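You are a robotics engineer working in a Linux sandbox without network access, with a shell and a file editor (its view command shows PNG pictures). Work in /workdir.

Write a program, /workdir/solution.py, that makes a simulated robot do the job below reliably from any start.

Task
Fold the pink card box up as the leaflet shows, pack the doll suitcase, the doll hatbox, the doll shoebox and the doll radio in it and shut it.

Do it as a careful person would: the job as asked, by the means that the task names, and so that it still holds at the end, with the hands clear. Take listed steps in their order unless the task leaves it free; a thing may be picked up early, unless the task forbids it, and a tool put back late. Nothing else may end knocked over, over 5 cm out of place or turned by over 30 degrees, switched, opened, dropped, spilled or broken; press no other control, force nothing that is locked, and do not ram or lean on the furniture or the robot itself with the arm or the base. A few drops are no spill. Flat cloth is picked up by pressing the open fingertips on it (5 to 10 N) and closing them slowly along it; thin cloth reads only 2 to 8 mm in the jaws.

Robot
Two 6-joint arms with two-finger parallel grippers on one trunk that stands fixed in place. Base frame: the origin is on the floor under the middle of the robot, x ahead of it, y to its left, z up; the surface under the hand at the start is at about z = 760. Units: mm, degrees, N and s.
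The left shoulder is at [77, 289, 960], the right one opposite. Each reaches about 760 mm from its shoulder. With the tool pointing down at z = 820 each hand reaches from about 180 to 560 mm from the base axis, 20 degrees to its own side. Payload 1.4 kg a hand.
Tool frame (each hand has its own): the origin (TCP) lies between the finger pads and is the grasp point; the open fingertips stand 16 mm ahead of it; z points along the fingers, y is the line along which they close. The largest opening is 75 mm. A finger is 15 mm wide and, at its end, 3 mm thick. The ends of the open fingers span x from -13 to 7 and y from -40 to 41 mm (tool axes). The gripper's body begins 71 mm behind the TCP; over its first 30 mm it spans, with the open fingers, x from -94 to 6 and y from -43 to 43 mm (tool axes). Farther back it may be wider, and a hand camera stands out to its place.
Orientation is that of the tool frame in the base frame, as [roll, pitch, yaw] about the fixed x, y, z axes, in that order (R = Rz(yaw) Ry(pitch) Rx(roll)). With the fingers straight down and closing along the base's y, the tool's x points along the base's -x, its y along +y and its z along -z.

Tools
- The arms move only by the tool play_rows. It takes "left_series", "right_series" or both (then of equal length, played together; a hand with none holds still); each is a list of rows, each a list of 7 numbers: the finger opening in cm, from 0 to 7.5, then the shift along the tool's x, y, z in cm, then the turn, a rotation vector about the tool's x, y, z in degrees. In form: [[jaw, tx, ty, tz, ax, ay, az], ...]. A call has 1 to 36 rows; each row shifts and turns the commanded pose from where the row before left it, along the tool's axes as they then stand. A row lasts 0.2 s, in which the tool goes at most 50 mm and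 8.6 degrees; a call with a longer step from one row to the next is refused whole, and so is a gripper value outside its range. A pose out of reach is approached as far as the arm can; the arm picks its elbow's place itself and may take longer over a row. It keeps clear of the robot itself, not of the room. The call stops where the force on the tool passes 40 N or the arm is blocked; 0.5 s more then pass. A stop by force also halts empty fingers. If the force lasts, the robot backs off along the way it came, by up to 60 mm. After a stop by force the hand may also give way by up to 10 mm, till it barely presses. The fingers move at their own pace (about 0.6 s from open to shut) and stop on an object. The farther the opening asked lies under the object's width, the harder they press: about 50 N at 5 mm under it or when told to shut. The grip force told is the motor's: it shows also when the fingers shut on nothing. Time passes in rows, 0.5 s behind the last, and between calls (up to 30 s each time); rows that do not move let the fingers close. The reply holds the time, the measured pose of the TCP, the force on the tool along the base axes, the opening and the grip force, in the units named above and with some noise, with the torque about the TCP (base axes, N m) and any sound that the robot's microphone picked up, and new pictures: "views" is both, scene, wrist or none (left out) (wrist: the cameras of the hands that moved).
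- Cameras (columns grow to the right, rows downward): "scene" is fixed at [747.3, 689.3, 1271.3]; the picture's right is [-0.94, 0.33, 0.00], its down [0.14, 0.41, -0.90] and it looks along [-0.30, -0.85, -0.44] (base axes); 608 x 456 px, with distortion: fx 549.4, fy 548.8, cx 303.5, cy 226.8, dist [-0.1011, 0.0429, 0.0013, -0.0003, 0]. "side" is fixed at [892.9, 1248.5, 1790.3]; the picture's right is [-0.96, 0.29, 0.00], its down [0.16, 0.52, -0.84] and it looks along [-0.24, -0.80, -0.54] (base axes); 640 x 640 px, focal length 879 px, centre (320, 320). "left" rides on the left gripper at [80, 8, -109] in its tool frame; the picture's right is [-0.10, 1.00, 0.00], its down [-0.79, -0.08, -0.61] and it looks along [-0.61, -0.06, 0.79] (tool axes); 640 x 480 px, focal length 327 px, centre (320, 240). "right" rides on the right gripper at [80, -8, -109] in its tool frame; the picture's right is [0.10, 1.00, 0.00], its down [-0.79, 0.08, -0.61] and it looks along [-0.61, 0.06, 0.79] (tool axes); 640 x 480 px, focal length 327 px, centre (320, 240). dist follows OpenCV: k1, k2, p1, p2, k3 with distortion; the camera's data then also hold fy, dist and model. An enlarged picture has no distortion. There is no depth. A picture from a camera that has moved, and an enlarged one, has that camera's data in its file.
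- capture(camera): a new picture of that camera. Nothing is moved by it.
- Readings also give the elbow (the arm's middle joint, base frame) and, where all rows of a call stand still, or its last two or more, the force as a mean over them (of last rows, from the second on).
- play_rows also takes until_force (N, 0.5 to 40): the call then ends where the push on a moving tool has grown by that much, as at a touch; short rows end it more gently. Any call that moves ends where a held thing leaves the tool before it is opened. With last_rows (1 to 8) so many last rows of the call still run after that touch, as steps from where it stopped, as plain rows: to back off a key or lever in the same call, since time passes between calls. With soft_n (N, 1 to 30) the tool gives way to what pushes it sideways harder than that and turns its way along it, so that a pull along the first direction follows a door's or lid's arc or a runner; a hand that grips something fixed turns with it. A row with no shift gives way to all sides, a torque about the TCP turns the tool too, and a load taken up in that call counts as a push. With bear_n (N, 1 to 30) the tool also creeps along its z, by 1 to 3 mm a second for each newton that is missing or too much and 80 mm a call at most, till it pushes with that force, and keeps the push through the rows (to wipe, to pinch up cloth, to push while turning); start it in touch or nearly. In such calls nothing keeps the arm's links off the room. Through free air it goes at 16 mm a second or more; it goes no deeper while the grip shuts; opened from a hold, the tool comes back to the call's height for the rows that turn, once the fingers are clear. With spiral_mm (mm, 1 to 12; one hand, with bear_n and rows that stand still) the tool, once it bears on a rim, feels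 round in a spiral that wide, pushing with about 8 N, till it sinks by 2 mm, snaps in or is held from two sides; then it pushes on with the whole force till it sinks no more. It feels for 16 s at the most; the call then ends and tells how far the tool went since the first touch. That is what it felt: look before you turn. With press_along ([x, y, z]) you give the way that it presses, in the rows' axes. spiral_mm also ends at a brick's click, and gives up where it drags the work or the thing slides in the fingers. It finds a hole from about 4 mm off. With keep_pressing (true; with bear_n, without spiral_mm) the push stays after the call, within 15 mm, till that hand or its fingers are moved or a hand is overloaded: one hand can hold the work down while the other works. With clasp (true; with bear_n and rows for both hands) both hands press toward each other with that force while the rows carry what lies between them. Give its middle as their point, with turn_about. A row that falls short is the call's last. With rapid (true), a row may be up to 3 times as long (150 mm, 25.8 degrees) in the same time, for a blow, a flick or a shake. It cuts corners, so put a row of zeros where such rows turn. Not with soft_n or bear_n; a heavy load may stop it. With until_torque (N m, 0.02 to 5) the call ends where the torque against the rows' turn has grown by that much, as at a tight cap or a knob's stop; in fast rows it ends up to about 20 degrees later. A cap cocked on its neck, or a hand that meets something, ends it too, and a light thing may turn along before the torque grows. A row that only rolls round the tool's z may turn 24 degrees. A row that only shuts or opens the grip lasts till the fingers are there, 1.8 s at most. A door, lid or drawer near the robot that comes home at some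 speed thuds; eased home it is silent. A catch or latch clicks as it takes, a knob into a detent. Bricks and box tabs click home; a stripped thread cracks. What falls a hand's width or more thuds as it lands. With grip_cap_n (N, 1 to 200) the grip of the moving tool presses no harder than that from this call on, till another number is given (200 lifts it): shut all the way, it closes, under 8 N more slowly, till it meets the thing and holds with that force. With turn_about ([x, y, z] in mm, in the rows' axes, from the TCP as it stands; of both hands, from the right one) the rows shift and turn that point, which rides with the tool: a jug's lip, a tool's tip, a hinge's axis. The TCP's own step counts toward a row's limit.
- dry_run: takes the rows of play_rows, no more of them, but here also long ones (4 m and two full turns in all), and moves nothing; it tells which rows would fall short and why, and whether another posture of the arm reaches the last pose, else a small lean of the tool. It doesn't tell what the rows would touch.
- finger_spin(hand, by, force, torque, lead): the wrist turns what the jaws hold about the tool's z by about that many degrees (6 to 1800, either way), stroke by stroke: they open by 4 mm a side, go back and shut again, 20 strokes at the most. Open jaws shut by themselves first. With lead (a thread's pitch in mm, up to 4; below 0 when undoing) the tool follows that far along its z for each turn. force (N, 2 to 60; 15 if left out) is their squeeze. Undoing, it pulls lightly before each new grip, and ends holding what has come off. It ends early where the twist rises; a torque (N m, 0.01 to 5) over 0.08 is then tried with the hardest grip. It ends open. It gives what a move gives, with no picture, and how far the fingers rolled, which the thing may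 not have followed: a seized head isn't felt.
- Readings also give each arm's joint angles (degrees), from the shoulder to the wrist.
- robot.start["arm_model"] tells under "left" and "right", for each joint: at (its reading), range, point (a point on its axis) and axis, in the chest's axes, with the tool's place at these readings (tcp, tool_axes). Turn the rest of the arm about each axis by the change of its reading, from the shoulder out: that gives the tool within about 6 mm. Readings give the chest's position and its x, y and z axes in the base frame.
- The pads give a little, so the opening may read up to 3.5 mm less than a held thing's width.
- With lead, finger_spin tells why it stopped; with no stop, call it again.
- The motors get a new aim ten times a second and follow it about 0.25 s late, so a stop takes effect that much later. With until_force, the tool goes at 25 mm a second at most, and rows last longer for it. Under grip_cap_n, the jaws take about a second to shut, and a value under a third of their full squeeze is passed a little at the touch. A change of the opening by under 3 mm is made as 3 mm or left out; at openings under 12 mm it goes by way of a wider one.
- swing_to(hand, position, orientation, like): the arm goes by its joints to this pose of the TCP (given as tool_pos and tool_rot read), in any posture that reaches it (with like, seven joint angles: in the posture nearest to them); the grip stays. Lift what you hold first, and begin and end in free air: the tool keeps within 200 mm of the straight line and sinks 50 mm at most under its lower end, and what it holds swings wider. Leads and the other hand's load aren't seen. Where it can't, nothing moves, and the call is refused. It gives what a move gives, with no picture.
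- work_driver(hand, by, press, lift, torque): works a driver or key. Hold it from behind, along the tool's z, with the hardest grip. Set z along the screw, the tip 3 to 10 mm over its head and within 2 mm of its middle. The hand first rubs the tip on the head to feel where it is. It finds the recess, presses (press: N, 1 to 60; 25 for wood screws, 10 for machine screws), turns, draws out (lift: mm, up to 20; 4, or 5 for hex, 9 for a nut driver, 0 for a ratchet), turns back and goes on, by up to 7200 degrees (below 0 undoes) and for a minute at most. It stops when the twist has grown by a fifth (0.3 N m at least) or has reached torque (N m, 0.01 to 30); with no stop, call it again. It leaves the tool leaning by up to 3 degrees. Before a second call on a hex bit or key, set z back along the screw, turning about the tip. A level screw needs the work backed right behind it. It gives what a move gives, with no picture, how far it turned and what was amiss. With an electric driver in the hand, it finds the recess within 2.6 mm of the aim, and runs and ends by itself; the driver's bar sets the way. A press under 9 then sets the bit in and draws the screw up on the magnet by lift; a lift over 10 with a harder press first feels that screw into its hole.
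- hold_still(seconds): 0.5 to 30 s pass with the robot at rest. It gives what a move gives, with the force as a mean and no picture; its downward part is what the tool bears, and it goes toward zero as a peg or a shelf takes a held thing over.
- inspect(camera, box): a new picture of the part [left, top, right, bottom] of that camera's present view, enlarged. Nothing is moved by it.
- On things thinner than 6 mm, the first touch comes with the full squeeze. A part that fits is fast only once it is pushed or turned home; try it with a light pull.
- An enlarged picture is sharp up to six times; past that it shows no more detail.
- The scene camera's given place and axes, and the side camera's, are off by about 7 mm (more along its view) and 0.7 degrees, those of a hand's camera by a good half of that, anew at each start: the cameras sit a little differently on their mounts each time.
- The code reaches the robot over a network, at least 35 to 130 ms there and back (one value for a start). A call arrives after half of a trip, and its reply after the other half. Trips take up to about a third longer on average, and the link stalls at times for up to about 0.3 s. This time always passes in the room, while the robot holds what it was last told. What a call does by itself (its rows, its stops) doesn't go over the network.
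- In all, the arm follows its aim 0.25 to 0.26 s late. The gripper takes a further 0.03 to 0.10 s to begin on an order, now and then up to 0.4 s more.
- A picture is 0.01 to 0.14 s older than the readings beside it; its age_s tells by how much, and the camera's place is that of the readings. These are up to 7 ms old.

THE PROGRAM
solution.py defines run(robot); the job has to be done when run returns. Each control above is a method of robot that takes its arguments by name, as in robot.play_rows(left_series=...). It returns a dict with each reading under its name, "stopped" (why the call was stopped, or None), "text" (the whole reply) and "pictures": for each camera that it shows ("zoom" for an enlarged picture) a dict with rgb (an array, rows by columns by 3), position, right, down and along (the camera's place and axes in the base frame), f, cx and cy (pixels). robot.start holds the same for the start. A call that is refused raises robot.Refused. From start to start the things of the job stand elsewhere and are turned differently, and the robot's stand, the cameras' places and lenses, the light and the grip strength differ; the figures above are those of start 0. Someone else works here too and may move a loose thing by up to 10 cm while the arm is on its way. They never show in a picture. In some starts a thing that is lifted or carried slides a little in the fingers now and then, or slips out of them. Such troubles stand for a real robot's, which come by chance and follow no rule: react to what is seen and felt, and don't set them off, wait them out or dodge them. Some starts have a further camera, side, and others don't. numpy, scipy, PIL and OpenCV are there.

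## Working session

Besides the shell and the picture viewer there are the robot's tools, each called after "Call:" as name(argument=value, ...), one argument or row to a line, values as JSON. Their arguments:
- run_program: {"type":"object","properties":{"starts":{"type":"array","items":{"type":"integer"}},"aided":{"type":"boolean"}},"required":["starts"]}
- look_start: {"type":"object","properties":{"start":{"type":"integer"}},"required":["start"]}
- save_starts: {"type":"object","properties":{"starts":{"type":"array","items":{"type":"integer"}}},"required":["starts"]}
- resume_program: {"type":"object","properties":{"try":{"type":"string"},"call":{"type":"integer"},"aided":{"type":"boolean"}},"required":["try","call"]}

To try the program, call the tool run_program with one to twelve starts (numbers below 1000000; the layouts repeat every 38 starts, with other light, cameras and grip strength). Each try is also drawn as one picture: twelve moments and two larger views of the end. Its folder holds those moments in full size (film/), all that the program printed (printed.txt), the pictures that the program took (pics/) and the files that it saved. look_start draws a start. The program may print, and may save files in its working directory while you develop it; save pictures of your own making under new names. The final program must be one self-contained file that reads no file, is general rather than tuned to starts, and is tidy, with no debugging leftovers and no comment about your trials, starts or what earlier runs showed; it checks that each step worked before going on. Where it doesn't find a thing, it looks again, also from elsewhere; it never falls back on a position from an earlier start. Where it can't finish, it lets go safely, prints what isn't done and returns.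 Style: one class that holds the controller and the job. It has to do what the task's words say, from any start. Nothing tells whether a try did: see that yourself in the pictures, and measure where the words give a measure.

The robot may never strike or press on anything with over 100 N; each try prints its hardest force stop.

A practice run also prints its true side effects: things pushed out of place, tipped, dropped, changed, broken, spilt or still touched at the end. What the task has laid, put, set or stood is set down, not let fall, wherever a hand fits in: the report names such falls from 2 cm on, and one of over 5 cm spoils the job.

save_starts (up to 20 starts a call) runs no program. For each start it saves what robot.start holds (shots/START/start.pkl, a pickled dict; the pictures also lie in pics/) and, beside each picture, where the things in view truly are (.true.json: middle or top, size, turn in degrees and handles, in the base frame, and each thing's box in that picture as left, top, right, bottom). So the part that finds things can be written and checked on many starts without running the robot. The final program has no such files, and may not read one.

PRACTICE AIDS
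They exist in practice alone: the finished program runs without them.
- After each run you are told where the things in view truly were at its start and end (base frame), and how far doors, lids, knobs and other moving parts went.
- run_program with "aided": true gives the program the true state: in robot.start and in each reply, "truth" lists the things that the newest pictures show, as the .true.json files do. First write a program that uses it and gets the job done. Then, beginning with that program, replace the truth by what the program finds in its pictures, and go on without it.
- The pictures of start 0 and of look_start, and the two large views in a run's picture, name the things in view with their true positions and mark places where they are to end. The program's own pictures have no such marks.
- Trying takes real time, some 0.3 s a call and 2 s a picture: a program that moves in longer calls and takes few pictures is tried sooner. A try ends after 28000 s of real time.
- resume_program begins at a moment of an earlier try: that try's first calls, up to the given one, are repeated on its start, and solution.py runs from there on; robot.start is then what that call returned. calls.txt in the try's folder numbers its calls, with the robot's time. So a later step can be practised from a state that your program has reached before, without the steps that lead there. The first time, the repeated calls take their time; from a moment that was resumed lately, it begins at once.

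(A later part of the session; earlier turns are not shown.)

Call:
run_program(
  starts=[65,67,68,69,70,71,72,74,75,125,60],
  aided=true,
)

```text
start 65: the program ran to its end; ended at 1608 s after 1152 calls; force stops 0; side effects: none; picture: runs/083_start65/film.png
truly, at the start (base frame, mm): pink card box middle [437.0, -169.0, 761.0], turned -111.0 degrees; doll suitcase middle [415.0, 80.0, 773.0], turned 9.0 degrees; pink card box inside top [439.0, -170.0, 763.0], turned -111.0 degrees; doll hatbox middle [506.0, 93.0, 773.0], turned 5.0 degrees; doll shoebox middle [407.0, 166.0, 773.0], turned -2.0 degrees; doll radio middle [498.0, 174.0, 772.0], turned 11.0 degrees; pink card box inner wall middle [297.0, -115.0, 761.0], turned to -0.0 degrees (shut 90.0, open 0.0); pink card box wall top middle [322.0, -125.0, 761.0], turned to -0.0 degrees (shut 90.0, open 0.0); pink card box front wall middle [348.0, -135.0, 761.0], turned to -0.0 degrees (shut 90.0, open 0.0); pink card box right front ear middle [303.0, -247.0, 761.0], turned to -0.0 degrees (shut 90.0, open 0.0); pink card box left front ear middle [390.0, -22.0, 761.0], turned to -0.0 degrees (shut 90.0, open 0.0); pink card box right side middle [394.0, -282.0, 761.0], turned to 0.0 degrees (shut 90.0, open 0.0); pink card box left side middle [481.0, -57.0, 761.0], turned to 0.0 degrees (shut 90.0, open 0.0); pink card box back wall middle [527.0, -204.0, 761.0], turned to -0.0 degrees (shut 90.0, open 0.0); small white tray middle [456.0, 129.0, 765.0], turned 5.0 degrees; pink card box right back ear middle [483.0, -316.0, 761.0], turned to 0.0 degrees (shut 90.0, open 0.0)
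truly, at the end (base frame, mm): pink card box middle [365.0, -120.0, 761.0], turned -147.0 degrees; doll suitcase middle [334.0, -161.0, 772.0], turned -70.0 degrees; pink card box inside top [366.0, -121.0, 763.0], turned -147.0 degrees; doll hatbox middle [390.0, -75.0, 772.0], turned -48.0 degrees; doll shoebox middle [416.0, -132.0, 772.0], turned 21.0 degrees; doll radio middle [321.0, -114.0, 771.0], turned 22.0 degrees; pink card box right back ear middle [345.0, -215.0, 785.0], turned to 89.5 degrees (shut 90.0, open 0.0); pink card box right lid wing middle [292.0, -173.0, 789.0], turned to 96.5 degrees (shut 90.0, open 0.0); pink card box right side middle [285.0, -172.0, 786.0], turned to 91.4 degrees (shut 90.0, open 0.0); pink card box lid middle [369.0, -126.0, 807.0], turned to 94.5 degrees (shut 90.0, open 0.0); pink card box back wall middle [405.0, -181.0, 786.0], turned to 87.5 degrees (shut 90.0, open 0.0); pink card box right front ear middle [272.0, -99.0, 785.0], turned to 89.6 degrees (shut 90.0, open 0.0); pink card box wall top middle [328.0, -62.0, 810.0], turned to 82.1 degrees (shut 90.0, open 0.0); pink card box left back ear middle [460.0, -139.0, 785.0], turned to 90.0 degrees (shut 90.0, open 0.0); pink card box lid flap middle [332.0, -69.0, 785.0], turned to 85.2 degrees (shut 90.0, open 0.0); pink card box inner wall middle [330.0, -65.0, 787.0], turned to 97.0 degrees (shut 90.0, open 0.0)
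truly, parts that move: pink card box inner wall turns from 90 (shut) to 0 (open) degrees: -0 at the start, -0 to 109.8 on the way, 97 at the end; pink card box wall top turns from 90 (shut) to 0 (open) degrees: -0 at the start, -0 to 98.3 on the way, 82.1 at the end; pink card box front wall turns from 90 (shut) to 0 (open) degrees: -0 at the start, -0 to 90.8 on the way, 89.5 at the end; pink card box right front ear turns from 90 (shut) to 0 (open) degrees: -0 at the start, -78.9 to 172 on the way, 89.6 at the end; pink card box left front ear turns from 90 (shut) to 0 (open) degrees: -0 at the start, -78.9 to 172 on the way, 89.6 at the end; pink card box right side turns from 90 (shut) to 0 (open) degrees: 0 at the start, 0 to 161.6 on the way, 91.4 at the end; pink card box left side turns from 90 (shut) to 0 (open) degrees: 0 at the start, 0 to 161.7 on the way, 91.6 at the end; pink card box back wall turns from 90 (shut) to 0 (open) degrees: -0 at the start, -1.3 to 90.6 on the way, 87.5 at the end
the box is folded, packed and shut
t=1608 real 2356 cpu 266

start 67: the program ran to its end; ended at 1523 s after 1169 calls; force stops 0; side effects: none; picture: runs/083_start67/film.png
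truly, at the start (base frame, mm): pink card box middle [470.0, -185.0, 761.0], turned -109.0 degrees; doll suitcase middle [383.0, 170.0, 773.0], turned -60.0 degrees; pink card box inside top [472.0, -185.0, 763.0], turned -109.0 degrees; doll hatbox middle [427.0, 89.0, 773.0], turned -64.0 degrees; doll shoebox middle [461.0, 207.0, 773.0], turned -71.0 degrees; doll radio middle [501.0, 124.0, 772.0], turned -58.0 degrees; pink card box inner wall middle [328.0, -135.0, 761.0], turned to 0.0 degrees (shut 90.0, open 0.0); pink card box wall top middle [354.0, -144.0, 761.0], turned to -0.0 degrees (shut 90.0, open 0.0); pink card box front wall middle [380.0, -153.0, 761.0], turned to -0.0 degrees (shut 90.0, open 0.0); small white tray middle [444.0, 148.0, 765.0], turned -64.0 degrees; pink card box left front ear middle [418.0, -39.0, 761.0], turned to -0.0 degrees (shut 90.0, open 0.0); pink card box right front ear middle [338.0, -266.0, 761.0], turned to -0.0 degrees (shut 90.0, open 0.0); pink card box left side middle [510.0, -71.0, 761.0], turned to 0.0 degrees (shut 90.0, open 0.0); pink card box right side middle [430.0, -299.0, 761.0], turned to 0.0 degrees (shut 90.0, open 0.0); pink card box back wall middle [561.0, -216.0, 761.0], turned to -0.0 degrees (shut 90.0, open 0.0); doll bed middle [640.0, 120.0, 791.0], turned -90.0 degrees
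truly, at the end (base frame, mm): pink card box middle [421.0, -201.0, 761.0], turned 178.0 degrees; doll suitcase middle [369.0, -188.0, 772.0], turned -83.0 degrees; pink card box inside top [421.0, -203.0, 763.0], turned 178.0 degrees; doll hatbox middle [472.0, -182.0, 772.0], turned -47.0 degrees; doll shoebox middle [467.0, -228.0, 772.0], turned -172.0 degrees; doll radio middle [404.0, -235.0, 771.0], turned -166.0 degrees; pink card box right back ear middle [350.0, -267.0, 785.0], turned to 89.7 degrees (shut 90.0, open 0.0); pink card box right lid wing middle [330.0, -203.0, 789.0], turned to 95.0 degrees (shut 90.0, open 0.0); pink card box lid middle [421.0, -208.0, 808.0], turned to 94.2 degrees (shut 90.0, open 0.0); pink card box right side middle [325.0, -198.0, 786.0], turned to 91.4 degrees (shut 90.0, open 0.0); pink card box back wall middle [418.0, -274.0, 786.0], turned to 87.5 degrees (shut 90.0, open 0.0); pink card box left back ear middle [487.0, -272.0, 785.0], turned to 89.9 degrees (shut 90.0, open 0.0); pink card box wall top middle [423.0, -133.0, 810.0], turned to 80.2 degrees (shut 90.0, open 0.0); pink card box right front ear middle [356.0, -131.0, 785.0], turned to 89.6 degrees (shut 90.0, open 0.0); pink card box lid flap middle [423.0, -141.0, 786.0], turned to 85.6 degrees (shut 90.0, open 0.0); pink card box inner wall middle [423.0, -137.0, 787.0], turned to 98.9 degrees (shut 90.0, open 0.0)
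truly, parts that move: pink card box inner wall turns from 90 (shut) to 0 (open) degrees: 0 at the start, 0 to 109 on the way, 98.9 at the end; pink card box wall top turns from 90 (shut) to 0 (open) degrees: -0 at the start, -0 to 98.1 on the way, 80.2 at the end; pink card box front wall turns from 90 (shut) to 0 (open) degrees: -0 at the start, -0 to 91.1 on the way, 89.5 at the end; pink card box left front ear turns from 90 (shut) to 0 (open) degrees: -0 at the start, -78.9 to 172 on the way, 89.6 at the end; pink card box right front ear turns from 90 (shut) to 0 (open) degrees: -0 at the start, -78.9 to 172 on the way, 89.6 at the end; pink card box left side turns from 90 (shut) to 0 (open) degrees: 0 at the start, 0 to 161.4 on the way, 91.5 at the end; pink card box right side turns from 90 (shut) to 0 (open) degrees: 0 at the start, 0 to 161.6 on the way, 91.4 at the end; pink card box back wall turns from 90 (shut) to 0 (open) degrees: -0 at the start, -1.4 to 90.6 on the way, 87.5 at the end
the box is folded, packed and shut
t=1523 real 2025 cpu 238

start 68: the program ran to its end; ended at 1756 s after 1334 calls; force stops 0; side effects: none; picture: runs/083_start68/film.png
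truly, at the start (base frame, mm): pink card box middle [444.0, -160.0, 761.0], turned -127.0 degrees; doll suitcase middle [667.0, 185.0, 773.0], turned -129.0 degrees; pink card box inside top [446.0, -161.0, 763.0], turned -127.0 degrees; doll hatbox middle [607.0, 116.0, 773.0], turned -133.0 degrees; doll shoebox middle [730.0, 126.0, 773.0], turned -140.0 degrees; doll radio middle [666.0, 59.0, 772.0], turned -127.0 degrees; pink card box right front ear middle [294.0, -198.0, 761.0], turned to -0.0 degrees (shut 90.0, open 0.0); pink card box wall top middle [346.0, -87.0, 761.0], turned to -0.0 degrees (shut 90.0, open 0.0); pink card box inner wall middle [324.0, -70.0, 761.0], turned to 0.0 degrees (shut 90.0, open 0.0); pink card box front wall middle [368.0, -103.0, 761.0], turned to -0.0 degrees (shut 90.0, open 0.0); pink card box right side middle [372.0, -257.0, 761.0], turned to 0.0 degrees (shut 90.0, open 0.0); pink card box left front ear middle [438.0, -5.0, 761.0], turned to -0.0 degrees (shut 90.0, open 0.0); pink card box left side middle [517.0, -64.0, 761.0], turned to 0.0 degrees (shut 90.0, open 0.0); pink card box right back ear middle [448.0, -314.0, 761.0], turned to 0.0 degrees (shut 90.0, open 0.0); pink card box back wall middle [521.0, -218.0, 761.0], turned to -0.0 degrees (shut 90.0, open 0.0); pink card box left back ear middle [593.0, -121.0, 761.0], turned to 0.0 degrees (shut 90.0, open 0.0)
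truly, at the end (base frame, mm): pink card box middle [414.0, -73.0, 761.0], turned -147.0 degrees; doll suitcase middle [382.0, -114.0, 772.0], turned 114.0 degrees; pink card box inside top [414.0, -75.0, 763.0], turned -147.0 degrees; doll hatbox middle [474.0, -73.0, 772.0], turned -172.0 degrees; doll shoebox middle [427.0, -94.0, 772.0], turned 132.0 degrees; doll radio middle [443.0, -36.0, 771.0], turned -147.0 degrees; red dress doll right leg middle [381.0, -510.0, 858.0], turned to 66.0 degrees (shut 0.0, open 90.0); red dress doll right arm middle [388.0, -539.0, 876.0], turned to 45.5 degrees (shut 0.0, open 170.0); red dress doll left leg middle [384.0, -509.0, 837.0], turned to 25.0 degrees (shut 0.0, open 90.0); red dress doll middle [391.0, -544.0, 858.0], turned -141.0 degrees; toy swing middle [389.0, -530.0, 865.0], turned -125.0 degrees; red dress doll head middle [394.0, -564.0, 870.0], turned to 0.3 degrees (shut 0.0, open 50.0); swing seat middle [386.0, -519.0, 829.0], turned to 5.1 degrees (shut 0.0, open 45.0); pink card box right back ear middle [394.0, -168.0, 785.0], turned to 89.5 degrees (shut 90.0, open 0.0); pink card box right lid wing middle [341.0, -127.0, 788.0], turned to 95.8 degrees (shut 90.0, open 0.0); pink card box right side middle [334.0, -126.0, 786.0], turned to 91.6 degrees (shut 90.0, open 0.0)
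truly, parts that move: pink card box right front ear turns from 90 (shut) to 0 (open) degrees: -0 at the start, -78.9 to 172 on the way, 89.6 at the end; pink card box wall top turns from 90 (shut) to 0 (open) degrees: -0 at the start, -0 to 97.1 on the way, 81.6 at the end; pink card box inner wall turns from 90 (shut) to 0 (open) degrees: 0 at the start, 0 to 109.9 on the way, 97.4 at the end; pink card box front wall turns from 90 (shut) to 0 (open) degrees: -0 at the start, -0 to 90.7 on the way, 89.5 at the end; pink card box right side turns from 90 (shut) to 0 (open) degrees: 0 at the start, 0 to 161.8 on the way, 91.6 at the end; pink card box left front ear turns from 90 (shut) to 0 (open) degrees: -0 at the start, -78.9 to 172 on the way, 89.6 at the end; pink card box left side turns from 90 (shut) to 0 (open) degrees: 0 at the start, 0 to 161.7 on the way, 90.5 at the end; pink card box right back ear turns from 90 (shut) to 0 (open) degrees: 0 at the start, -78.9 to 172 on the way, 89.5 at the end
the front wall didn't come up
the fingers slipped off the wall
the box is folded, packed and shut
t=1756 real 2654 cpu 287

start 69: the program ran to its end; ended at 1555 s after 1196 calls; force stops 0; side effects: none; picture: runs/083_start69/film.png
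truly, at the start (base frame, mm): pink card box middle [358.0, -167.0, 761.0], turned -118.0 degrees; doll suitcase middle [623.0, 66.0, 773.0], turned 138.0 degrees; pink card box inside top [360.0, -167.0, 763.0], turned -118.0 degrees; doll hatbox middle [557.0, 130.0, 773.0], turned 134.0 degrees; doll shoebox middle [562.0, 6.0, 773.0], turned 127.0 degrees; doll radio middle [498.0, 73.0, 772.0], turned 140.0 degrees; pink card box right side middle [302.0, -274.0, 761.0], turned to 0.0 degrees (shut 90.0, open 0.0); pink card box front wall middle [273.0, -122.0, 761.0], turned to -0.0 degrees (shut 90.0, open 0.0); pink card box back wall middle [443.0, -211.0, 761.0], turned to -0.0 degrees (shut 90.0, open 0.0); pink card box right back ear middle [387.0, -318.0, 761.0], turned to 0.0 degrees (shut 90.0, open 0.0); pink card box right front ear middle [216.0, -228.0, 761.0], turned to -0.0 degrees (shut 90.0, open 0.0); pink card box wall top middle [249.0, -110.0, 761.0], turned to -0.0 degrees (shut 90.0, open 0.0); pink card box left front ear middle [328.0, -15.0, 761.0], turned to -0.0 degrees (shut 90.0, open 0.0); pink card box inner wall middle [225.0, -97.0, 761.0], turned to 0.0 degrees (shut 90.0, open 0.0); pink card box left side middle [414.0, -60.0, 761.0], turned to 0.0 degrees (shut 90.0, open 0.0); pink card box lid middle [523.0, -253.0, 761.0], turned to 0.0 degrees (shut 90.0, open 0.0)
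truly, at the end (base frame, mm): pink card box middle [377.0, -100.0, 761.0], turned 154.0 degrees; doll suitcase middle [345.0, -61.0, 772.0], turned 45.0 degrees; pink card box inside top [377.0, -101.0, 763.0], turned 154.0 degrees; doll hatbox middle [433.0, -97.0, 772.0], turned 100.0 degrees; doll shoebox middle [408.0, -153.0, 772.0], turned -8.0 degrees; doll radio middle [365.0, -107.0, 771.0], turned 46.0 degrees; red dress doll right leg middle [345.0, -474.0, 858.0], turned to 66.0 degrees (shut 0.0, open 90.0); red dress doll right arm middle [353.0, -504.0, 876.0], turned to 45.5 degrees (shut 0.0, open 170.0); red dress doll left leg middle [349.0, -474.0, 837.0], turned to 25.0 degrees (shut 0.0, open 90.0); red dress doll middle [355.0, -508.0, 858.0], turned -141.0 degrees; red dress doll head middle [359.0, -529.0, 870.0], turned to 0.3 degrees (shut 0.0, open 50.0); toy swing middle [353.0, -495.0, 865.0], turned -125.0 degrees; red dress doll left arm middle [339.0, -514.0, 849.0], turned to 44.2 degrees (shut 0.0, open 170.0); swing seat middle [351.0, -483.0, 829.0], turned to 5.1 degrees (shut 0.0, open 45.0); pink card box back wall middle [345.0, -165.0, 786.0], turned to 87.6 degrees (shut 90.0, open 0.0); pink card box left back ear middle [409.0, -191.0, 785.0], turned to 89.8 degrees (shut 90.0, open 0.0)
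truly, parts that move: pink card box right side turns from 90 (shut) to 0 (open) degrees: 0 at the start, 0 to 161.6 on the way, 91.6 at the end; pink card box front wall turns from 90 (shut) to 0 (open) degrees: -0 at the start, -0 to 90.7 on the way, 89.5 at the end; pink card box back wall turns from 90 (shut) to 0 (open) degrees: -0 at the start, -2.2 to 90.6 on the way, 87.6 at the end; pink card box right back ear turns from 90 (shut) to 0 (open) degrees: 0 at the start, -78.9 to 172 on the way, 89.9 at the end; pink card box right front ear turns from 90 (shut) to 0 (open) degrees: -0 at the start, -78.9 to 172 on the way, 89.6 at the end; pink card box wall top turns from 90 (shut) to 0 (open) degrees: -0 at the start, -0 to 97 on the way, 82.4 at the end; pink card box left front ear turns from 90 (shut) to 0 (open) degrees: -0 at the start, -78.9 to 172 on the way, 89.6 at the end; pink card box inner wall turns from 90 (shut) to 0 (open) degrees: 0 at the start, 0 to 110.1 on the way, 96.6 at the end
the left arm would fall short: row 3, 4, 5, 6, 17 (row 3: the arm would meet the other arm; short by 11.0 mm and 2.0 degrees; no clear posture reaches the last pose from here; it does with the tool turned by [-8.0, 12.0, -4.0] degrees about the base axes)
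the box is folded, packed and shut
t=1555 real 2178 cpu 256

start 70: the program ran to its end; ended at 1560 s after 1210 calls; force stops 0; side effects: none; picture: runs/083_start70/film.png
truly, at the start (base frame, mm): pink card box middle [381.0, -39.0, 761.0], turned -135.0 degrees; doll suitcase middle [628.0, 265.0, 773.0], turned -140.0 degrees; pink card box inside top [383.0, -40.0, 763.0], turned -135.0 degrees; doll hatbox middle [556.0, 209.0, 773.0], turned -144.0 degrees; doll shoebox middle [678.0, 195.0, 773.0], turned -151.0 degrees; doll radio middle [603.0, 142.0, 772.0], turned -138.0 degrees; pink card box right front ear middle [227.0, -56.0, 761.0], turned to -0.0 degrees (shut 90.0, open 0.0); pink card box right side middle [296.0, -125.0, 761.0], turned to 0.0 degrees (shut 90.0, open 0.0); pink card box front wall middle [314.0, 28.0, 761.0], turned to -0.0 degrees (shut 90.0, open 0.0); pink card box wall top middle [294.0, 48.0, 761.0], turned to -0.0 degrees (shut 90.0, open 0.0); pink card box inner wall middle [275.0, 67.0, 761.0], turned to -0.0 degrees (shut 90.0, open 0.0); pink card box left front ear middle [397.0, 115.0, 761.0], turned to -0.0 degrees (shut 90.0, open 0.0); pink card box right back ear middle [364.0, -192.0, 761.0], turned to 0.0 degrees (shut 90.0, open 0.0); pink card box back wall middle [449.0, -107.0, 761.0], turned to -0.0 degrees (shut 90.0, open 0.0); pink card box left side middle [467.0, 47.0, 761.0], turned to 0.0 degrees (shut 90.0, open 0.0); pink card box right lid wing middle [438.0, -251.0, 761.0], turned to 0.0 degrees (shut 90.0, open 0.0)
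truly, at the end (base frame, mm): pink card box middle [388.0, 1.0, 761.0], turned -171.0 degrees; doll suitcase middle [438.0, -8.0, 772.0], turned 111.0 degrees; pink card box inside top [389.0, -1.0, 763.0], turned -171.0 degrees; doll hatbox middle [334.0, 12.0, 772.0], turned -73.0 degrees; doll shoebox middle [349.0, -37.0, 772.0], turned 171.0 degrees; doll radio middle [418.0, 46.0, 778.0], turned -165.0 degrees; red dress doll right arm middle [353.0, -433.0, 876.0], turned to 45.5 degrees (shut 0.0, open 170.0); red dress doll right leg middle [345.0, -404.0, 858.0], turned to 66.0 degrees (shut 0.0, open 90.0); red dress doll head middle [359.0, -458.0, 870.0], turned to 0.3 degrees (shut 0.0, open 50.0); red dress doll middle [355.0, -438.0, 858.0], turned -141.0 degrees; red dress doll left arm middle [339.0, -444.0, 849.0], turned to 44.2 degrees (shut 0.0, open 170.0); toy swing middle [353.0, -424.0, 865.0], turned -125.0 degrees; red dress doll left leg middle [349.0, -403.0, 837.0], turned to 25.0 degrees (shut 0.0, open 90.0); swing seat middle [351.0, -413.0, 829.0], turned to 5.1 degrees (shut 0.0, open 45.0); big doll right leg middle [230.0, -518.0, 772.0], turned to 0.7 degrees (shut 0.0, open 90.0); big doll left leg middle [219.0, -536.0, 772.0], turned to 0.8 degrees (shut 0.0, open 90.0)
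truly, parts that move: pink card box right front ear turns from 90 (shut) to 0 (open) degrees: -0 at the start, -78.9 to 172 on the way, 89.6 at the end; pink card box right side turns from 90 (shut) to 0 (open) degrees: 0 at the start, 0 to 161.7 on the way, 91.2 at the end; pink card box front wall turns from 90 (shut) to 0 (open) degrees: -0 at the start, -0 to 90.6 on the way, 89.5 at the end; pink card box wall top turns from 90 (shut) to 0 (open) degrees: -0 at the start, -0 to 96.1 on the way, 82.3 at the end; pink card box inner wall turns from 90 (shut) to 0 (open) degrees: -0 at the start, -0 to 110.8 on the way, 96.8 at the end; pink card box left front ear turns from 90 (shut) to 0 (open) degrees: -0 at the start, -78.3 to 172 on the way, 89.6 at the end; pink card box right back ear turns from 90 (shut) to 0 (open) degrees: 0 at the start, -78.9 to 172 on the way, 90 at the end; pink card box back wall turns from 90 (shut) to 0 (open) degrees: -0 at the start, -1.1 to 90.6 on the way, 87.5 at the end
the box is folded, packed and shut
t=1560 real 2261 cpu 249

start 71: the program ran to its end; ended at 1710 s after 1284 calls; force stops 0; side effects: tie was pushed out of place; picture: runs/083_start71/film.png
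truly, at the start (base frame, mm): pink card box middle [340.0, -101.0, 761.0], turned -162.0 degrees; doll suitcase middle [494.0, 196.0, 773.0], turned -100.0 degrees; pink card box inside top [341.0, -102.0, 763.0], turned -162.0 degrees; doll hatbox middle [475.0, 107.0, 773.0], turned -104.0 degrees; doll shoebox middle [577.0, 175.0, 773.0], turned -111.0 degrees; doll radio middle [554.0, 86.0, 772.0], turned -98.0 degrees; pink card box right side middle [226.0, -138.0, 761.0], turned to 0.0 degrees (shut 90.0, open 0.0); pink card box back wall middle [370.0, -192.0, 761.0], turned to -0.0 degrees (shut 90.0, open 0.0); pink card box front wall middle [311.0, -10.0, 761.0], turned to -0.0 degrees (shut 90.0, open 0.0); pink card box right back ear middle [255.0, -228.0, 761.0], turned to 0.0 degrees (shut 90.0, open 0.0); pink card box wall top middle [303.0, 16.0, 761.0], turned to -0.0 degrees (shut 90.0, open 0.0); pink card box right front ear middle [196.0, -45.0, 761.0], turned to -0.0 degrees (shut 90.0, open 0.0); pink card box left side middle [455.0, -64.0, 761.0], turned to 0.0 degrees (shut 90.0, open 0.0); pink card box inner wall middle [294.0, 42.0, 761.0], turned to 0.0 degrees (shut 90.0, open 0.0); pink card box left back ear middle [484.0, -155.0, 761.0], turned to 0.0 degrees (shut 90.0, open 0.0); pink card box lid middle [397.0, -278.0, 761.0], turned to 0.0 degrees (shut 90.0, open 0.0)
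truly, at the end (base frame, mm): pink card box middle [312.0, -54.0, 761.0], turned -166.0 degrees; doll suitcase middle [284.0, -76.0, 772.0], turned 42.0 degrees; pink card box inside top [312.0, -55.0, 763.0], turned -166.0 degrees; doll hatbox middle [361.0, -22.0, 772.0], turned -95.0 degrees; doll shoebox middle [364.0, -79.0, 772.0], turned -160.0 degrees; doll radio middle [306.0, -17.0, 771.0], turned -170.0 degrees; red dress doll right leg middle [274.0, -474.0, 858.0], turned to 66.0 degrees (shut 0.0, open 90.0); red dress doll middle [284.0, -508.0, 858.0], turned -141.0 degrees; red dress doll head middle [288.0, -529.0, 870.0], turned to 0.3 degrees (shut 0.0, open 50.0); red dress doll left leg middle [278.0, -474.0, 837.0], turned to 25.0 degrees (shut 0.0, open 90.0); toy swing middle [282.0, -495.0, 865.0], turned -125.0 degrees; swing seat middle [280.0, -483.0, 829.0], turned to 5.1 degrees (shut 0.0, open 45.0); pink card box right back ear middle [261.0, -136.0, 785.0], turned to 89.7 degrees (shut 90.0, open 0.0); pink card box back wall middle [329.0, -124.0, 786.0], turned to 87.5 degrees (shut 90.0, open 0.0); pink card box lid middle [313.0, -60.0, 808.0], turned to 93.7 degrees (shut 90.0, open 0.0); pink card box right lid wing middle [225.0, -79.0, 790.0], turned to 94.9 degrees (shut 90.0, open 0.0)
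truly, parts that move: pink card box right side turns from 90 (shut) to 0 (open) degrees: 0 at the start, 0 to 150.5 on the way, 91 at the end; pink card box back wall turns from 90 (shut) to 0 (open) degrees: -0 at the start, -1.5 to 90.6 on the way, 87.5 at the end; pink card box front wall turns from 90 (shut) to 0 (open) degrees: -0 at the start, -0 to 91.1 on the way, 89.5 at the end; pink card box right back ear turns from 90 (shut) to 0 (open) degrees: 0 at the start, -34.7 to 172 on the way, 89.7 at the end; pink card box wall top turns from 90 (shut) to 0 (open) degrees: -0 at the start, -0 to 98.1 on the way, 80.5 at the end; pink card box right front ear turns from 90 (shut) to 0 (open) degrees: -0 at the start, -43.6 to 172 on the way, 89.6 at the end; pink card box left side turns from 90 (shut) to 0 (open) degrees: 0 at the start, 0 to 161.6 on the way, 91.6 at the end; pink card box inner wall turns from 90 (shut) to 0 (open) degrees: 0 at the start, 0 to 110.2 on the way, 98.6 at the end
the box is folded, packed and shut
t=1710 real 2415 cpu 301

start 72: the program ran to its end; ended at 1840 s after 1398 calls; force stops 0; side effects: none; picture: runs/083_start72/film.png
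truly, at the start (base frame, mm): pink card box middle [370.0, -38.0, 761.0], turned -139.0 degrees; doll suitcase middle [594.0, 218.0, 773.0], turned -151.0 degrees; pink card box inside top [371.0, -39.0, 763.0], turned -139.0 degrees; doll hatbox middle [512.0, 175.0, 773.0], turned -155.0 degrees; doll shoebox middle [631.0, 140.0, 773.0], turned -162.0 degrees; doll radio middle [547.0, 101.0, 772.0], turned -149.0 degrees; pink card box inner wall middle [270.0, 75.0, 761.0], turned to -0.0 degrees (shut 90.0, open 0.0); pink card box right side middle [279.0, -118.0, 761.0], turned to 0.0 degrees (shut 90.0, open 0.0); pink card box right front ear middle [215.0, -45.0, 761.0], turned to -0.0 degrees (shut 90.0, open 0.0); pink card box wall top middle [288.0, 54.0, 761.0], turned to -0.0 degrees (shut 90.0, open 0.0); pink card box left front ear middle [396.0, 115.0, 761.0], turned to -0.0 degrees (shut 90.0, open 0.0); pink card box front wall middle [306.0, 34.0, 761.0], turned to -0.0 degrees (shut 90.0, open 0.0); pink card box right back ear middle [342.0, -189.0, 761.0], turned to 0.0 degrees (shut 90.0, open 0.0); pink card box back wall middle [433.0, -110.0, 761.0], turned to -0.0 degrees (shut 90.0, open 0.0); pink card box left side middle [460.0, 42.0, 761.0], turned to 0.0 degrees (shut 90.0, open 0.0); pink card box right lid wing middle [412.0, -253.0, 761.0], turned to 0.0 degrees (shut 90.0, open 0.0)
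truly, at the end (base frame, mm): pink card box middle [357.0, 3.0, 761.0], turned -165.0 degrees; doll suitcase middle [304.0, 9.0, 772.0], turned 96.0 degrees; pink card box inside top [358.0, 1.0, 763.0], turned -165.0 degrees; doll hatbox middle [405.0, 33.0, 772.0], turned 136.0 degrees; doll shoebox middle [411.0, -18.0, 772.0], turned -154.0 degrees; doll radio middle [354.0, -23.0, 771.0], turned 97.0 degrees; red dress doll right arm middle [353.0, -433.0, 876.0], turned to 45.5 degrees (shut 0.0, open 170.0); red dress doll right leg middle [345.0, -404.0, 858.0], turned to 66.0 degrees (shut 0.0, open 90.0); red dress doll head middle [359.0, -458.0, 870.0], turned to 0.3 degrees (shut 0.0, open 50.0); red dress doll middle [355.0, -438.0, 858.0], turned -141.0 degrees; red dress doll left arm middle [339.0, -444.0, 849.0], turned to 44.2 degrees (shut 0.0, open 170.0); toy swing middle [353.0, -424.0, 865.0], turned -125.0 degrees; red dress doll left leg middle [349.0, -403.0, 837.0], turned to 25.0 degrees (shut 0.0, open 90.0); swing seat middle [351.0, -413.0, 829.0], turned to 5.1 degrees (shut 0.0, open 45.0); big doll right leg middle [230.0, -518.0, 772.0], turned to 0.7 degrees (shut 0.0, open 90.0); pink card box wall top middle [339.0, 69.0, 810.0], turned to 80.0 degrees (shut 90.0, open 0.0)
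truly, parts that move: pink card box inner wall turns from 90 (shut) to 0 (open) degrees: -0 at the start, -0.1 to 110.1 on the way, 99 at the end; pink card box right side turns from 90 (shut) to 0 (open) degrees: 0 at the start, 0 to 161.5 on the way, 91.1 at the end; pink card box right front ear turns from 90 (shut) to 0 (open) degrees: -0 at the start, -78.9 to 172 on the way, 89.6 at the end; pink card box wall top turns from 90 (shut) to 0 (open) degrees: -0 at the start, -0.2 to 97.4 on the way, 80 at the end; pink card box left front ear turns from 90 (shut) to 0 (open) degrees: -0 at the start, -78.9 to 172 on the way, 89.6 at the end; pink card box front wall turns from 90 (shut) to 0 (open) degrees: -0 at the start, -0 to 90.9 on the way, 89.5 at the end; pink card box right back ear turns from 90 (shut) to 0 (open) degrees: 0 at the start, -74.1 to 172 on the way, 90 at the end; pink card box back wall turns from 90 (shut) to 0 (open) degrees: -0 at the start, -1.7 to 90.6 on the way, 87.6 at the end
the box isn't as it was
the hatbox was not in its place
the box is folded, packed and shut
t=1840 real 2779 cpu 328

start 74: the program ran to its end; ended at 1723 s after 1258 calls; force stops 0; side effects: none; picture: runs/083_start74/film.png
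truly, at the start (base frame, mm): pink card box middle [443.0, -229.0, 761.0], turned -67.0 degrees; doll suitcase middle [432.0, 169.0, 773.0], turned 168.0 degrees; pink card box inside top [444.0, -228.0, 763.0], turned -67.0 degrees; doll hatbox middle [343.0, 190.0, 773.0], turned 164.0 degrees; doll shoebox middle [410.0, 86.0, 773.0], turned 157.0 degrees; doll radio middle [321.0, 111.0, 772.0], turned 170.0 degrees; pink card box left front ear middle [306.0, -156.0, 761.0], turned to -0.0 degrees (shut 90.0, open 0.0); pink card box front wall middle [354.0, -266.0, 761.0], turned to -0.0 degrees (shut 90.0, open 0.0); pink card box left side middle [396.0, -118.0, 761.0], turned to 0.0 degrees (shut 90.0, open 0.0); pink card box wall top middle [329.0, -277.0, 761.0], turned to -0.0 degrees (shut 90.0, open 0.0); pink card box inner wall middle [304.0, -287.0, 761.0], turned to 0.0 degrees (shut 90.0, open 0.0); pink card box left back ear middle [483.0, -81.0, 761.0], turned to 0.0 degrees (shut 90.0, open 0.0); pink card box back wall middle [531.0, -192.0, 761.0], turned to -0.0 degrees (shut 90.0, open 0.0); pink card box right front ear middle [400.0, -378.0, 761.0], turned to -0.0 degrees (shut 90.0, open 0.0); pink card box right side middle [489.0, -340.0, 761.0], turned to 0.0 degrees (shut 90.0, open 0.0); pink card box right back ear middle [577.0, -303.0, 761.0], turned to 0.0 degrees (shut 90.0, open 0.0)
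truly, at the end (base frame, mm): pink card box middle [383.0, -164.0, 761.0], turned 176.0 degrees; doll suitcase middle [424.0, -200.0, 772.0], turned 12.0 degrees; pink card box inside top [382.0, -165.0, 763.0], turned 176.0 degrees; doll hatbox middle [333.0, -136.0, 772.0], turned 169.0 degrees; doll shoebox middle [333.0, -194.0, 772.0], turned -174.0 degrees; doll radio middle [430.0, -143.0, 771.0], turned -173.0 degrees; pink card box right back ear middle [309.0, -227.0, 785.0], turned to 89.5 degrees (shut 90.0, open 0.0); pink card box back wall middle [377.0, -236.0, 786.0], turned to 87.5 degrees (shut 90.0, open 0.0); pink card box lid middle [382.0, -171.0, 808.0], turned to 93.6 degrees (shut 90.0, open 0.0); pink card box right lid wing middle [292.0, -162.0, 790.0], turned to 95.6 degrees (shut 90.0, open 0.0); pink card box right side middle [287.0, -157.0, 786.0], turned to 90.7 degrees (shut 90.0, open 0.0); pink card box left back ear middle [446.0, -236.0, 785.0], turned to 89.8 degrees (shut 90.0, open 0.0); pink card box wall top middle [387.0, -95.0, 810.0], turned to 81.9 degrees (shut 90.0, open 0.0); pink card box left lid wing middle [473.0, -174.0, 790.0], turned to 94.6 degrees (shut 90.0, open 0.0); small white tray middle [376.0, 139.0, 765.0], turned 165.0 degrees; pink card box right front ear middle [320.0, -91.0, 785.0], turned to 89.6 degrees (shut 90.0, open 0.0)
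truly, parts that move: pink card box left front ear turns from 90 (shut) to 0 (open) degrees: -0 at the start, -78.9 to 172 on the way, 89.6 at the end; pink card box front wall turns from 90 (shut) to 0 (open) degrees: -0 at the start, -0 to 91.5 on the way, 89.5 at the end; pink card box left side turns from 90 (shut) to 0 (open) degrees: 0 at the start, 0 to 161.8 on the way, 91.6 at the end; pink card box wall top turns from 90 (shut) to 0 (open) degrees: -0 at the start, -0.2 to 97.7 on the way, 81.9 at the end; pink card box inner wall turns from 90 (shut) to 0 (open) degrees: 0 at the start, 0 to 109.8 on the way, 97.2 at the end; pink card box left back ear turns from 90 (shut) to 0 (open) degrees: 0 at the start, -78.9 to 172 on the way, 89.8 at the end; pink card box back wall turns from 90 (shut) to 0 (open) degrees: -0 at the start, -2.6 to 90.6 on the way, 87.5 at the end; pink card box right front ear turns from 90 (shut) to 0 (open) degrees: -0 at the start, -78.9 to 172 on the way, 89.6 at the end
the radio has moved
the box is folded, packed and shut
t=1723 real 2487 cpu 265

start 75: the program ran to its end; ended at 1733 s after 1340 calls; force stops 0; side effects: none; picture: runs/083_start75/film.png
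truly, at the start (base frame, mm): pink card box middle [338.0, -160.0, 761.0], turned -134.0 degrees; doll suitcase middle [472.0, 157.0, 773.0], turned -112.0 degrees; pink card box inside top [339.0, -161.0, 763.0], turned -134.0 degrees; doll hatbox middle [436.0, 72.0, 773.0], turned -116.0 degrees; doll shoebox middle [550.0, 120.0, 773.0], turned -123.0 degrees; doll radio middle [510.0, 37.0, 772.0], turned -110.0 degrees; pink card box front wall middle [269.0, -93.0, 761.0], turned to -0.0 degrees (shut 90.0, open 0.0); pink card box wall top middle [250.0, -74.0, 761.0], turned to -0.0 degrees (shut 90.0, open 0.0); pink card box inner wall middle [230.0, -55.0, 761.0], turned to 0.0 degrees (shut 90.0, open 0.0); pink card box left side middle [422.0, -74.0, 761.0], turned to 0.0 degrees (shut 90.0, open 0.0); pink card box left front ear middle [352.0, -6.0, 761.0], turned to -0.0 degrees (shut 90.0, open 0.0); pink card box right side middle [253.0, -246.0, 761.0], turned to 0.0 degrees (shut 90.0, open 0.0); pink card box back wall middle [406.0, -227.0, 761.0], turned to -0.0 degrees (shut 90.0, open 0.0); pink card box right front ear middle [184.0, -178.0, 761.0], turned to -0.0 degrees (shut 90.0, open 0.0); pink card box left back ear middle [490.0, -140.0, 761.0], turned to 0.0 degrees (shut 90.0, open 0.0); pink card box right back ear middle [321.0, -313.0, 761.0], turned to 0.0 degrees (shut 90.0, open 0.0)
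truly, at the end (base frame, mm): pink card box middle [339.0, -124.0, 761.0], turned -16.0 degrees; doll suitcase middle [301.0, -140.0, 772.0], turned 175.0 degrees; pink card box inside top [340.0, -123.0, 763.0], turned -16.0 degrees; doll hatbox middle [388.0, -154.0, 772.0], turned -20.0 degrees; doll shoebox middle [393.0, -102.0, 772.0], turned -28.0 degrees; doll radio middle [304.0, -87.0, 771.0], turned -5.0 degrees; red dress doll right leg middle [274.0, -474.0, 858.0], turned to 66.0 degrees (shut 0.0, open 90.0); red dress doll left leg middle [278.0, -474.0, 837.0], turned to 25.0 degrees (shut 0.0, open 90.0); red dress doll head middle [288.0, -529.0, 870.0], turned to 0.3 degrees (shut 0.0, open 50.0); toy swing middle [282.0, -495.0, 865.0], turned -125.0 degrees; swing seat middle [280.0, -483.0, 829.0], turned to 5.1 degrees (shut 0.0, open 45.0); pink card box wall top middle [321.0, -190.0, 810.0], turned to 84.1 degrees (shut 90.0, open 0.0); pink card box front wall middle [320.0, -193.0, 786.0], turned to 89.4 degrees (shut 90.0, open 0.0); pink card box lid flap middle [323.0, -182.0, 789.0], turned to 86.7 degrees (shut 90.0, open 0.0); pink card box inner wall middle [322.0, -186.0, 787.0], turned to 95.0 degrees (shut 90.0, open 0.0); pink card box right front ear middle [385.0, -208.0, 785.0], turned to 89.6 degrees (shut 90.0, open 0.0)
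truly, parts that move: pink card box front wall turns from 90 (shut) to 0 (open) degrees: -0 at the start, -0 to 90.7 on the way, 89.4 at the end; pink card box wall top turns from 90 (shut) to 0 (open) degrees: -0 at the start, -0 to 97.7 on the way, 84.1 at the end; pink card box inner wall turns from 90 (shut) to 0 (open) degrees: 0 at the start, 0 to 110.1 on the way, 95 at the end; pink card box left side turns from 90 (shut) to 0 (open) degrees: 0 at the start, 0 to 161.5 on the way, 91.6 at the end; pink card box left front ear turns from 90 (shut) to 0 (open) degrees: -0 at the start, -78.9 to 172 on the way, 89.6 at the end; pink card box right side turns from 90 (shut) to 0 (open) degrees: 0 at the start, 0 to 161.5 on the way, 91.6 at the end; pink card box back wall turns from 90 (shut) to 0 (open) degrees: -0 at the start, -2.6 to 90.6 on the way, 87.4 at the end; pink card box right front ear turns from 90 (shut) to 0 (open) degrees: -0 at the start, -78.9 to 172 on the way, 89.6 at the end
the box is folded, packed and shut
t=1733 real 2619 cpu 288

start 125: the program ran to its end; ended at 2124 s after 1534 calls; force stops 0; side effects: tie was pushed out of place; picture: runs/083_start125/film.png
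truly, at the start (base frame, mm): pink card box middle [263.0, -172.0, 761.0], turned -161.0 degrees; doll suitcase middle [465.0, 8.0, 773.0], turned 46.0 degrees; pink card box inside top [264.0, -174.0, 763.0], turned -161.0 degrees; doll hatbox middle [531.0, 72.0, 773.0], turned 42.0 degrees; doll shoebox middle [407.0, 72.0, 773.0], turned 35.0 degrees; doll radio middle [476.0, 133.0, 772.0], turned 48.0 degrees; pink card box left side middle [377.0, -133.0, 761.0], turned to 0.0 degrees (shut 90.0, open 0.0); pink card box front wall middle [232.0, -82.0, 761.0], turned to -0.0 degrees (shut 90.0, open 0.0); pink card box left front ear middle [346.0, -41.0, 761.0], turned to -0.0 degrees (shut 90.0, open 0.0); pink card box back wall middle [294.0, -263.0, 761.0], turned to -0.0 degrees (shut 90.0, open 0.0); pink card box wall top middle [223.0, -56.0, 761.0], turned to -0.0 degrees (shut 90.0, open 0.0); pink card box left back ear middle [408.0, -224.0, 761.0], turned to 0.0 degrees (shut 90.0, open 0.0); pink card box inner wall middle [215.0, -31.0, 761.0], turned to 0.0 degrees (shut 90.0, open 0.0); pink card box right side middle [149.0, -212.0, 761.0], turned to 0.0 degrees (shut 90.0, open 0.0); twist tie middle [474.0, -173.0, 764.0], turned -135.0 degrees; pink card box right back ear middle [180.0, -302.0, 761.0], turned to 0.0 degrees (shut 90.0, open 0.0)
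truly, at the end (base frame, mm): pink card box middle [309.0, -147.0, 761.0], turned 1.0 degrees; doll suitcase middle [262.0, -160.0, 772.0], turned -94.0 degrees; pink card box inside top [309.0, -146.0, 763.0], turned 1.0 degrees; doll hatbox middle [359.0, -176.0, 772.0], turned -155.0 degrees; doll shoebox middle [357.0, -113.0, 772.0], turned -4.0 degrees; doll radio middle [269.0, -109.0, 771.0], turned -179.0 degrees; pink card box wall top middle [310.0, -216.0, 810.0], turned to 80.6 degrees (shut 90.0, open 0.0); red dress doll right leg middle [204.0, -545.0, 858.0], turned to 66.0 degrees (shut 0.0, open 90.0); red dress doll right arm middle [211.0, -574.0, 876.0], turned to 45.5 degrees (shut 0.0, open 170.0); red dress doll left leg middle [208.0, -544.0, 837.0], turned to 25.0 degrees (shut 0.0, open 90.0); pink card box lid flap middle [309.0, -208.0, 791.0], turned to 87.5 degrees (shut 90.0, open 0.0); pink card box front wall middle [310.0, -219.0, 786.0], turned to 89.5 degrees (shut 90.0, open 0.0); red dress doll middle [214.0, -579.0, 858.0], turned -141.0 degrees; pink card box inner wall middle [310.0, -212.0, 787.0], turned to 98.4 degrees (shut 90.0, open 0.0); toy swing middle [212.0, -565.0, 865.0], turned -125.0 degrees; pink card box left front ear middle [243.0, -217.0, 785.0], turned to 89.6 degrees (shut 90.0, open 0.0)
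truly, parts that move: pink card box left side turns from 90 (shut) to 0 (open) degrees: 0 at the start, 0 to 161.5 on the way, 91.6 at the end; pink card box front wall turns from 90 (shut) to 0 (open) degrees: -0 at the start, -0 to 91 on the way, 89.5 at the end; pink card box left front ear turns from 90 (shut) to 0 (open) degrees: -0 at the start, -78.9 to 172 on the way, 89.6 at the end; pink card box back wall turns from 90 (shut) to 0 (open) degrees: -0 at the start, -4.4 to 90.6 on the way, 87.4 at the end; pink card box wall top turns from 90 (shut) to 0 (open) degrees: -0 at the start, -0 to 97.4 on the way, 80.6 at the end; pink card box left back ear turns from 90 (shut) to 0 (open) degrees: 0 at the start, -78.9 to 172 on the way, 90.1 at the end; pink card box inner wall turns from 90 (shut) to 0 (open) degrees: 0 at the start, 0 to 108.4 on the way, 98.4 at the end; pink card box right side turns from 90 (shut) to 0 (open) degrees: 0 at the start, 0 to 146.8 on the way, 89.6 at the end
the right arm would fall short: row 1, 2, 3, 4, 5, 6, 7, 8 (row 1: the arm would meet the other arm; short by 9.0 mm and 1.0 degrees; no clear posture reaches the last pose from here; it does with the tool turned by [15.0, 2.0, 0.0] degrees about the base axes)
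the left arm would fall short: row 5, 6 (row 5: the arm would meet the other arm; short by 5.0 mm and 0.0 degrees; no clear posture reaches the last pose from here; it does with the tool turned by [-8.0, 12.0, -3.0] degrees about the base axes)
the box is folded, packed and shut
t=2124 real 3334 cpu 471

start 60: the program ran to its end; ended at 1776 s after 1391 calls; force stops 0; side effects: none; picture: runs/083_start60/film.png
truly, at the start (base frame, mm): pink card box middle [421.0, -183.0, 761.0], turned -120.0 degrees; doll suitcase middle [630.0, 100.0, 773.0], turned -37.0 degrees; pink card box inside top [422.0, -184.0, 763.0], turned -120.0 degrees; doll hatbox middle [702.0, 43.0, 773.0], turned -41.0 degrees; doll shoebox middle [686.0, 165.0, 773.0], turned -48.0 degrees; doll radio middle [755.0, 105.0, 772.0], turned -35.0 degrees; pink card box wall top middle [314.0, -121.0, 761.0], turned to -0.0 degrees (shut 90.0, open 0.0); pink card box front wall middle [338.0, -135.0, 761.0], turned to -0.0 degrees (shut 90.0, open 0.0); pink card box inner wall middle [291.0, -108.0, 761.0], turned to 0.0 degrees (shut 90.0, open 0.0); pink card box right front ear middle [276.0, -239.0, 761.0], turned to -0.0 degrees (shut 90.0, open 0.0); pink card box right side middle [361.0, -287.0, 761.0], turned to 0.0 degrees (shut 90.0, open 0.0); pink card box left front ear middle [397.0, -30.0, 761.0], turned to -0.0 degrees (shut 90.0, open 0.0); pink card box left side middle [481.0, -78.0, 761.0], turned to 0.0 degrees (shut 90.0, open 0.0); pink card box back wall middle [504.0, -231.0, 761.0], turned to -0.0 degrees (shut 90.0, open 0.0); pink card box right back ear middle [443.0, -335.0, 761.0], turned to 0.0 degrees (shut 90.0, open 0.0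); pink card box left back ear middle [564.0, -126.0, 761.0], turned to 0.0 degrees (shut 90.0, open 0.0)
truly, at the end (base frame, mm): pink card box middle [330.0, -199.0, 761.0], turned -42.0 degrees; doll suitcase middle [292.0, -170.0, 772.0], turned 62.0 degrees; pink card box inside top [331.0, -197.0, 763.0], turned -42.0 degrees; doll hatbox middle [356.0, -243.0, 772.0], turned 0.0 degrees; doll shoebox middle [390.0, -210.0, 772.0], turned -47.0 degrees; doll radio middle [342.0, -174.0, 771.0], turned 70.0 degrees; red dress doll right leg middle [416.0, -474.0, 858.0], turned to 66.0 degrees (shut 0.0, open 90.0); pink card box wall top middle [284.0, -249.0, 810.0], turned to 79.5 degrees (shut 90.0, open 0.0); red dress doll right arm middle [423.0, -504.0, 876.0], turned to 45.5 degrees (shut 0.0, open 170.0); red dress doll left leg middle [420.0, -474.0, 837.0], turned to 25.0 degrees (shut 0.0, open 90.0); red dress doll middle [426.0, -508.0, 858.0], turned -141.0 degrees; pink card box right front ear middle [334.0, -295.0, 785.0], turned to 89.6 degrees (shut 90.0, open 0.0); red dress doll head middle [429.0, -529.0, 870.0], turned to 0.3 degrees (shut 0.0, open 50.0); toy swing middle [424.0, -495.0, 865.0], turned -125.0 degrees; red dress doll left arm middle [410.0, -514.0, 849.0], turned to 44.2 degrees (shut 0.0, open 170.0); pink card box inner wall middle [287.0, -247.0, 787.0], turned to 99.5 degrees (shut 90.0, open 0.0)
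truly, parts that move: pink card box wall top turns from 90 (shut) to 0 (open) degrees: -0 at the start, -0 to 97.4 on the way, 79.5 at the end; pink card box front wall turns from 90 (shut) to 0 (open) degrees: -0 at the start, -0 to 91.5 on the way, 89.5 at the end; pink card box inner wall turns from 90 (shut) to 0 (open) degrees: 0 at the start, 0 to 110.7 on the way, 99.5 at the end; pink card box right front ear turns from 90 (shut) to 0 (open) degrees: -0 at the start, -78.9 to 172 on the way, 89.6 at the end; pink card box right side turns from 90 (shut) to 0 (open) degrees: 0 at the start, 0 to 161.6 on the way, 90.1 at the end; pink card box left front ear turns from 90 (shut) to 0 (open) degrees: -0 at the start, -78.9 to 155.5 on the way, 89.6 at the end; pink card box left side turns from 90 (shut) to 0 (open) degrees: 0 at the start, 0 to 161.5 on the way, 91.4 at the end; pink card box back wall turns from 90 (shut) to 0 (open) degrees: -0 at the start, -1.8 to 90.6 on the way, 87.6 at the end
the box isn't as it was
the box is folded, packed and shut
t=1776 real 2562 cpu 287
```

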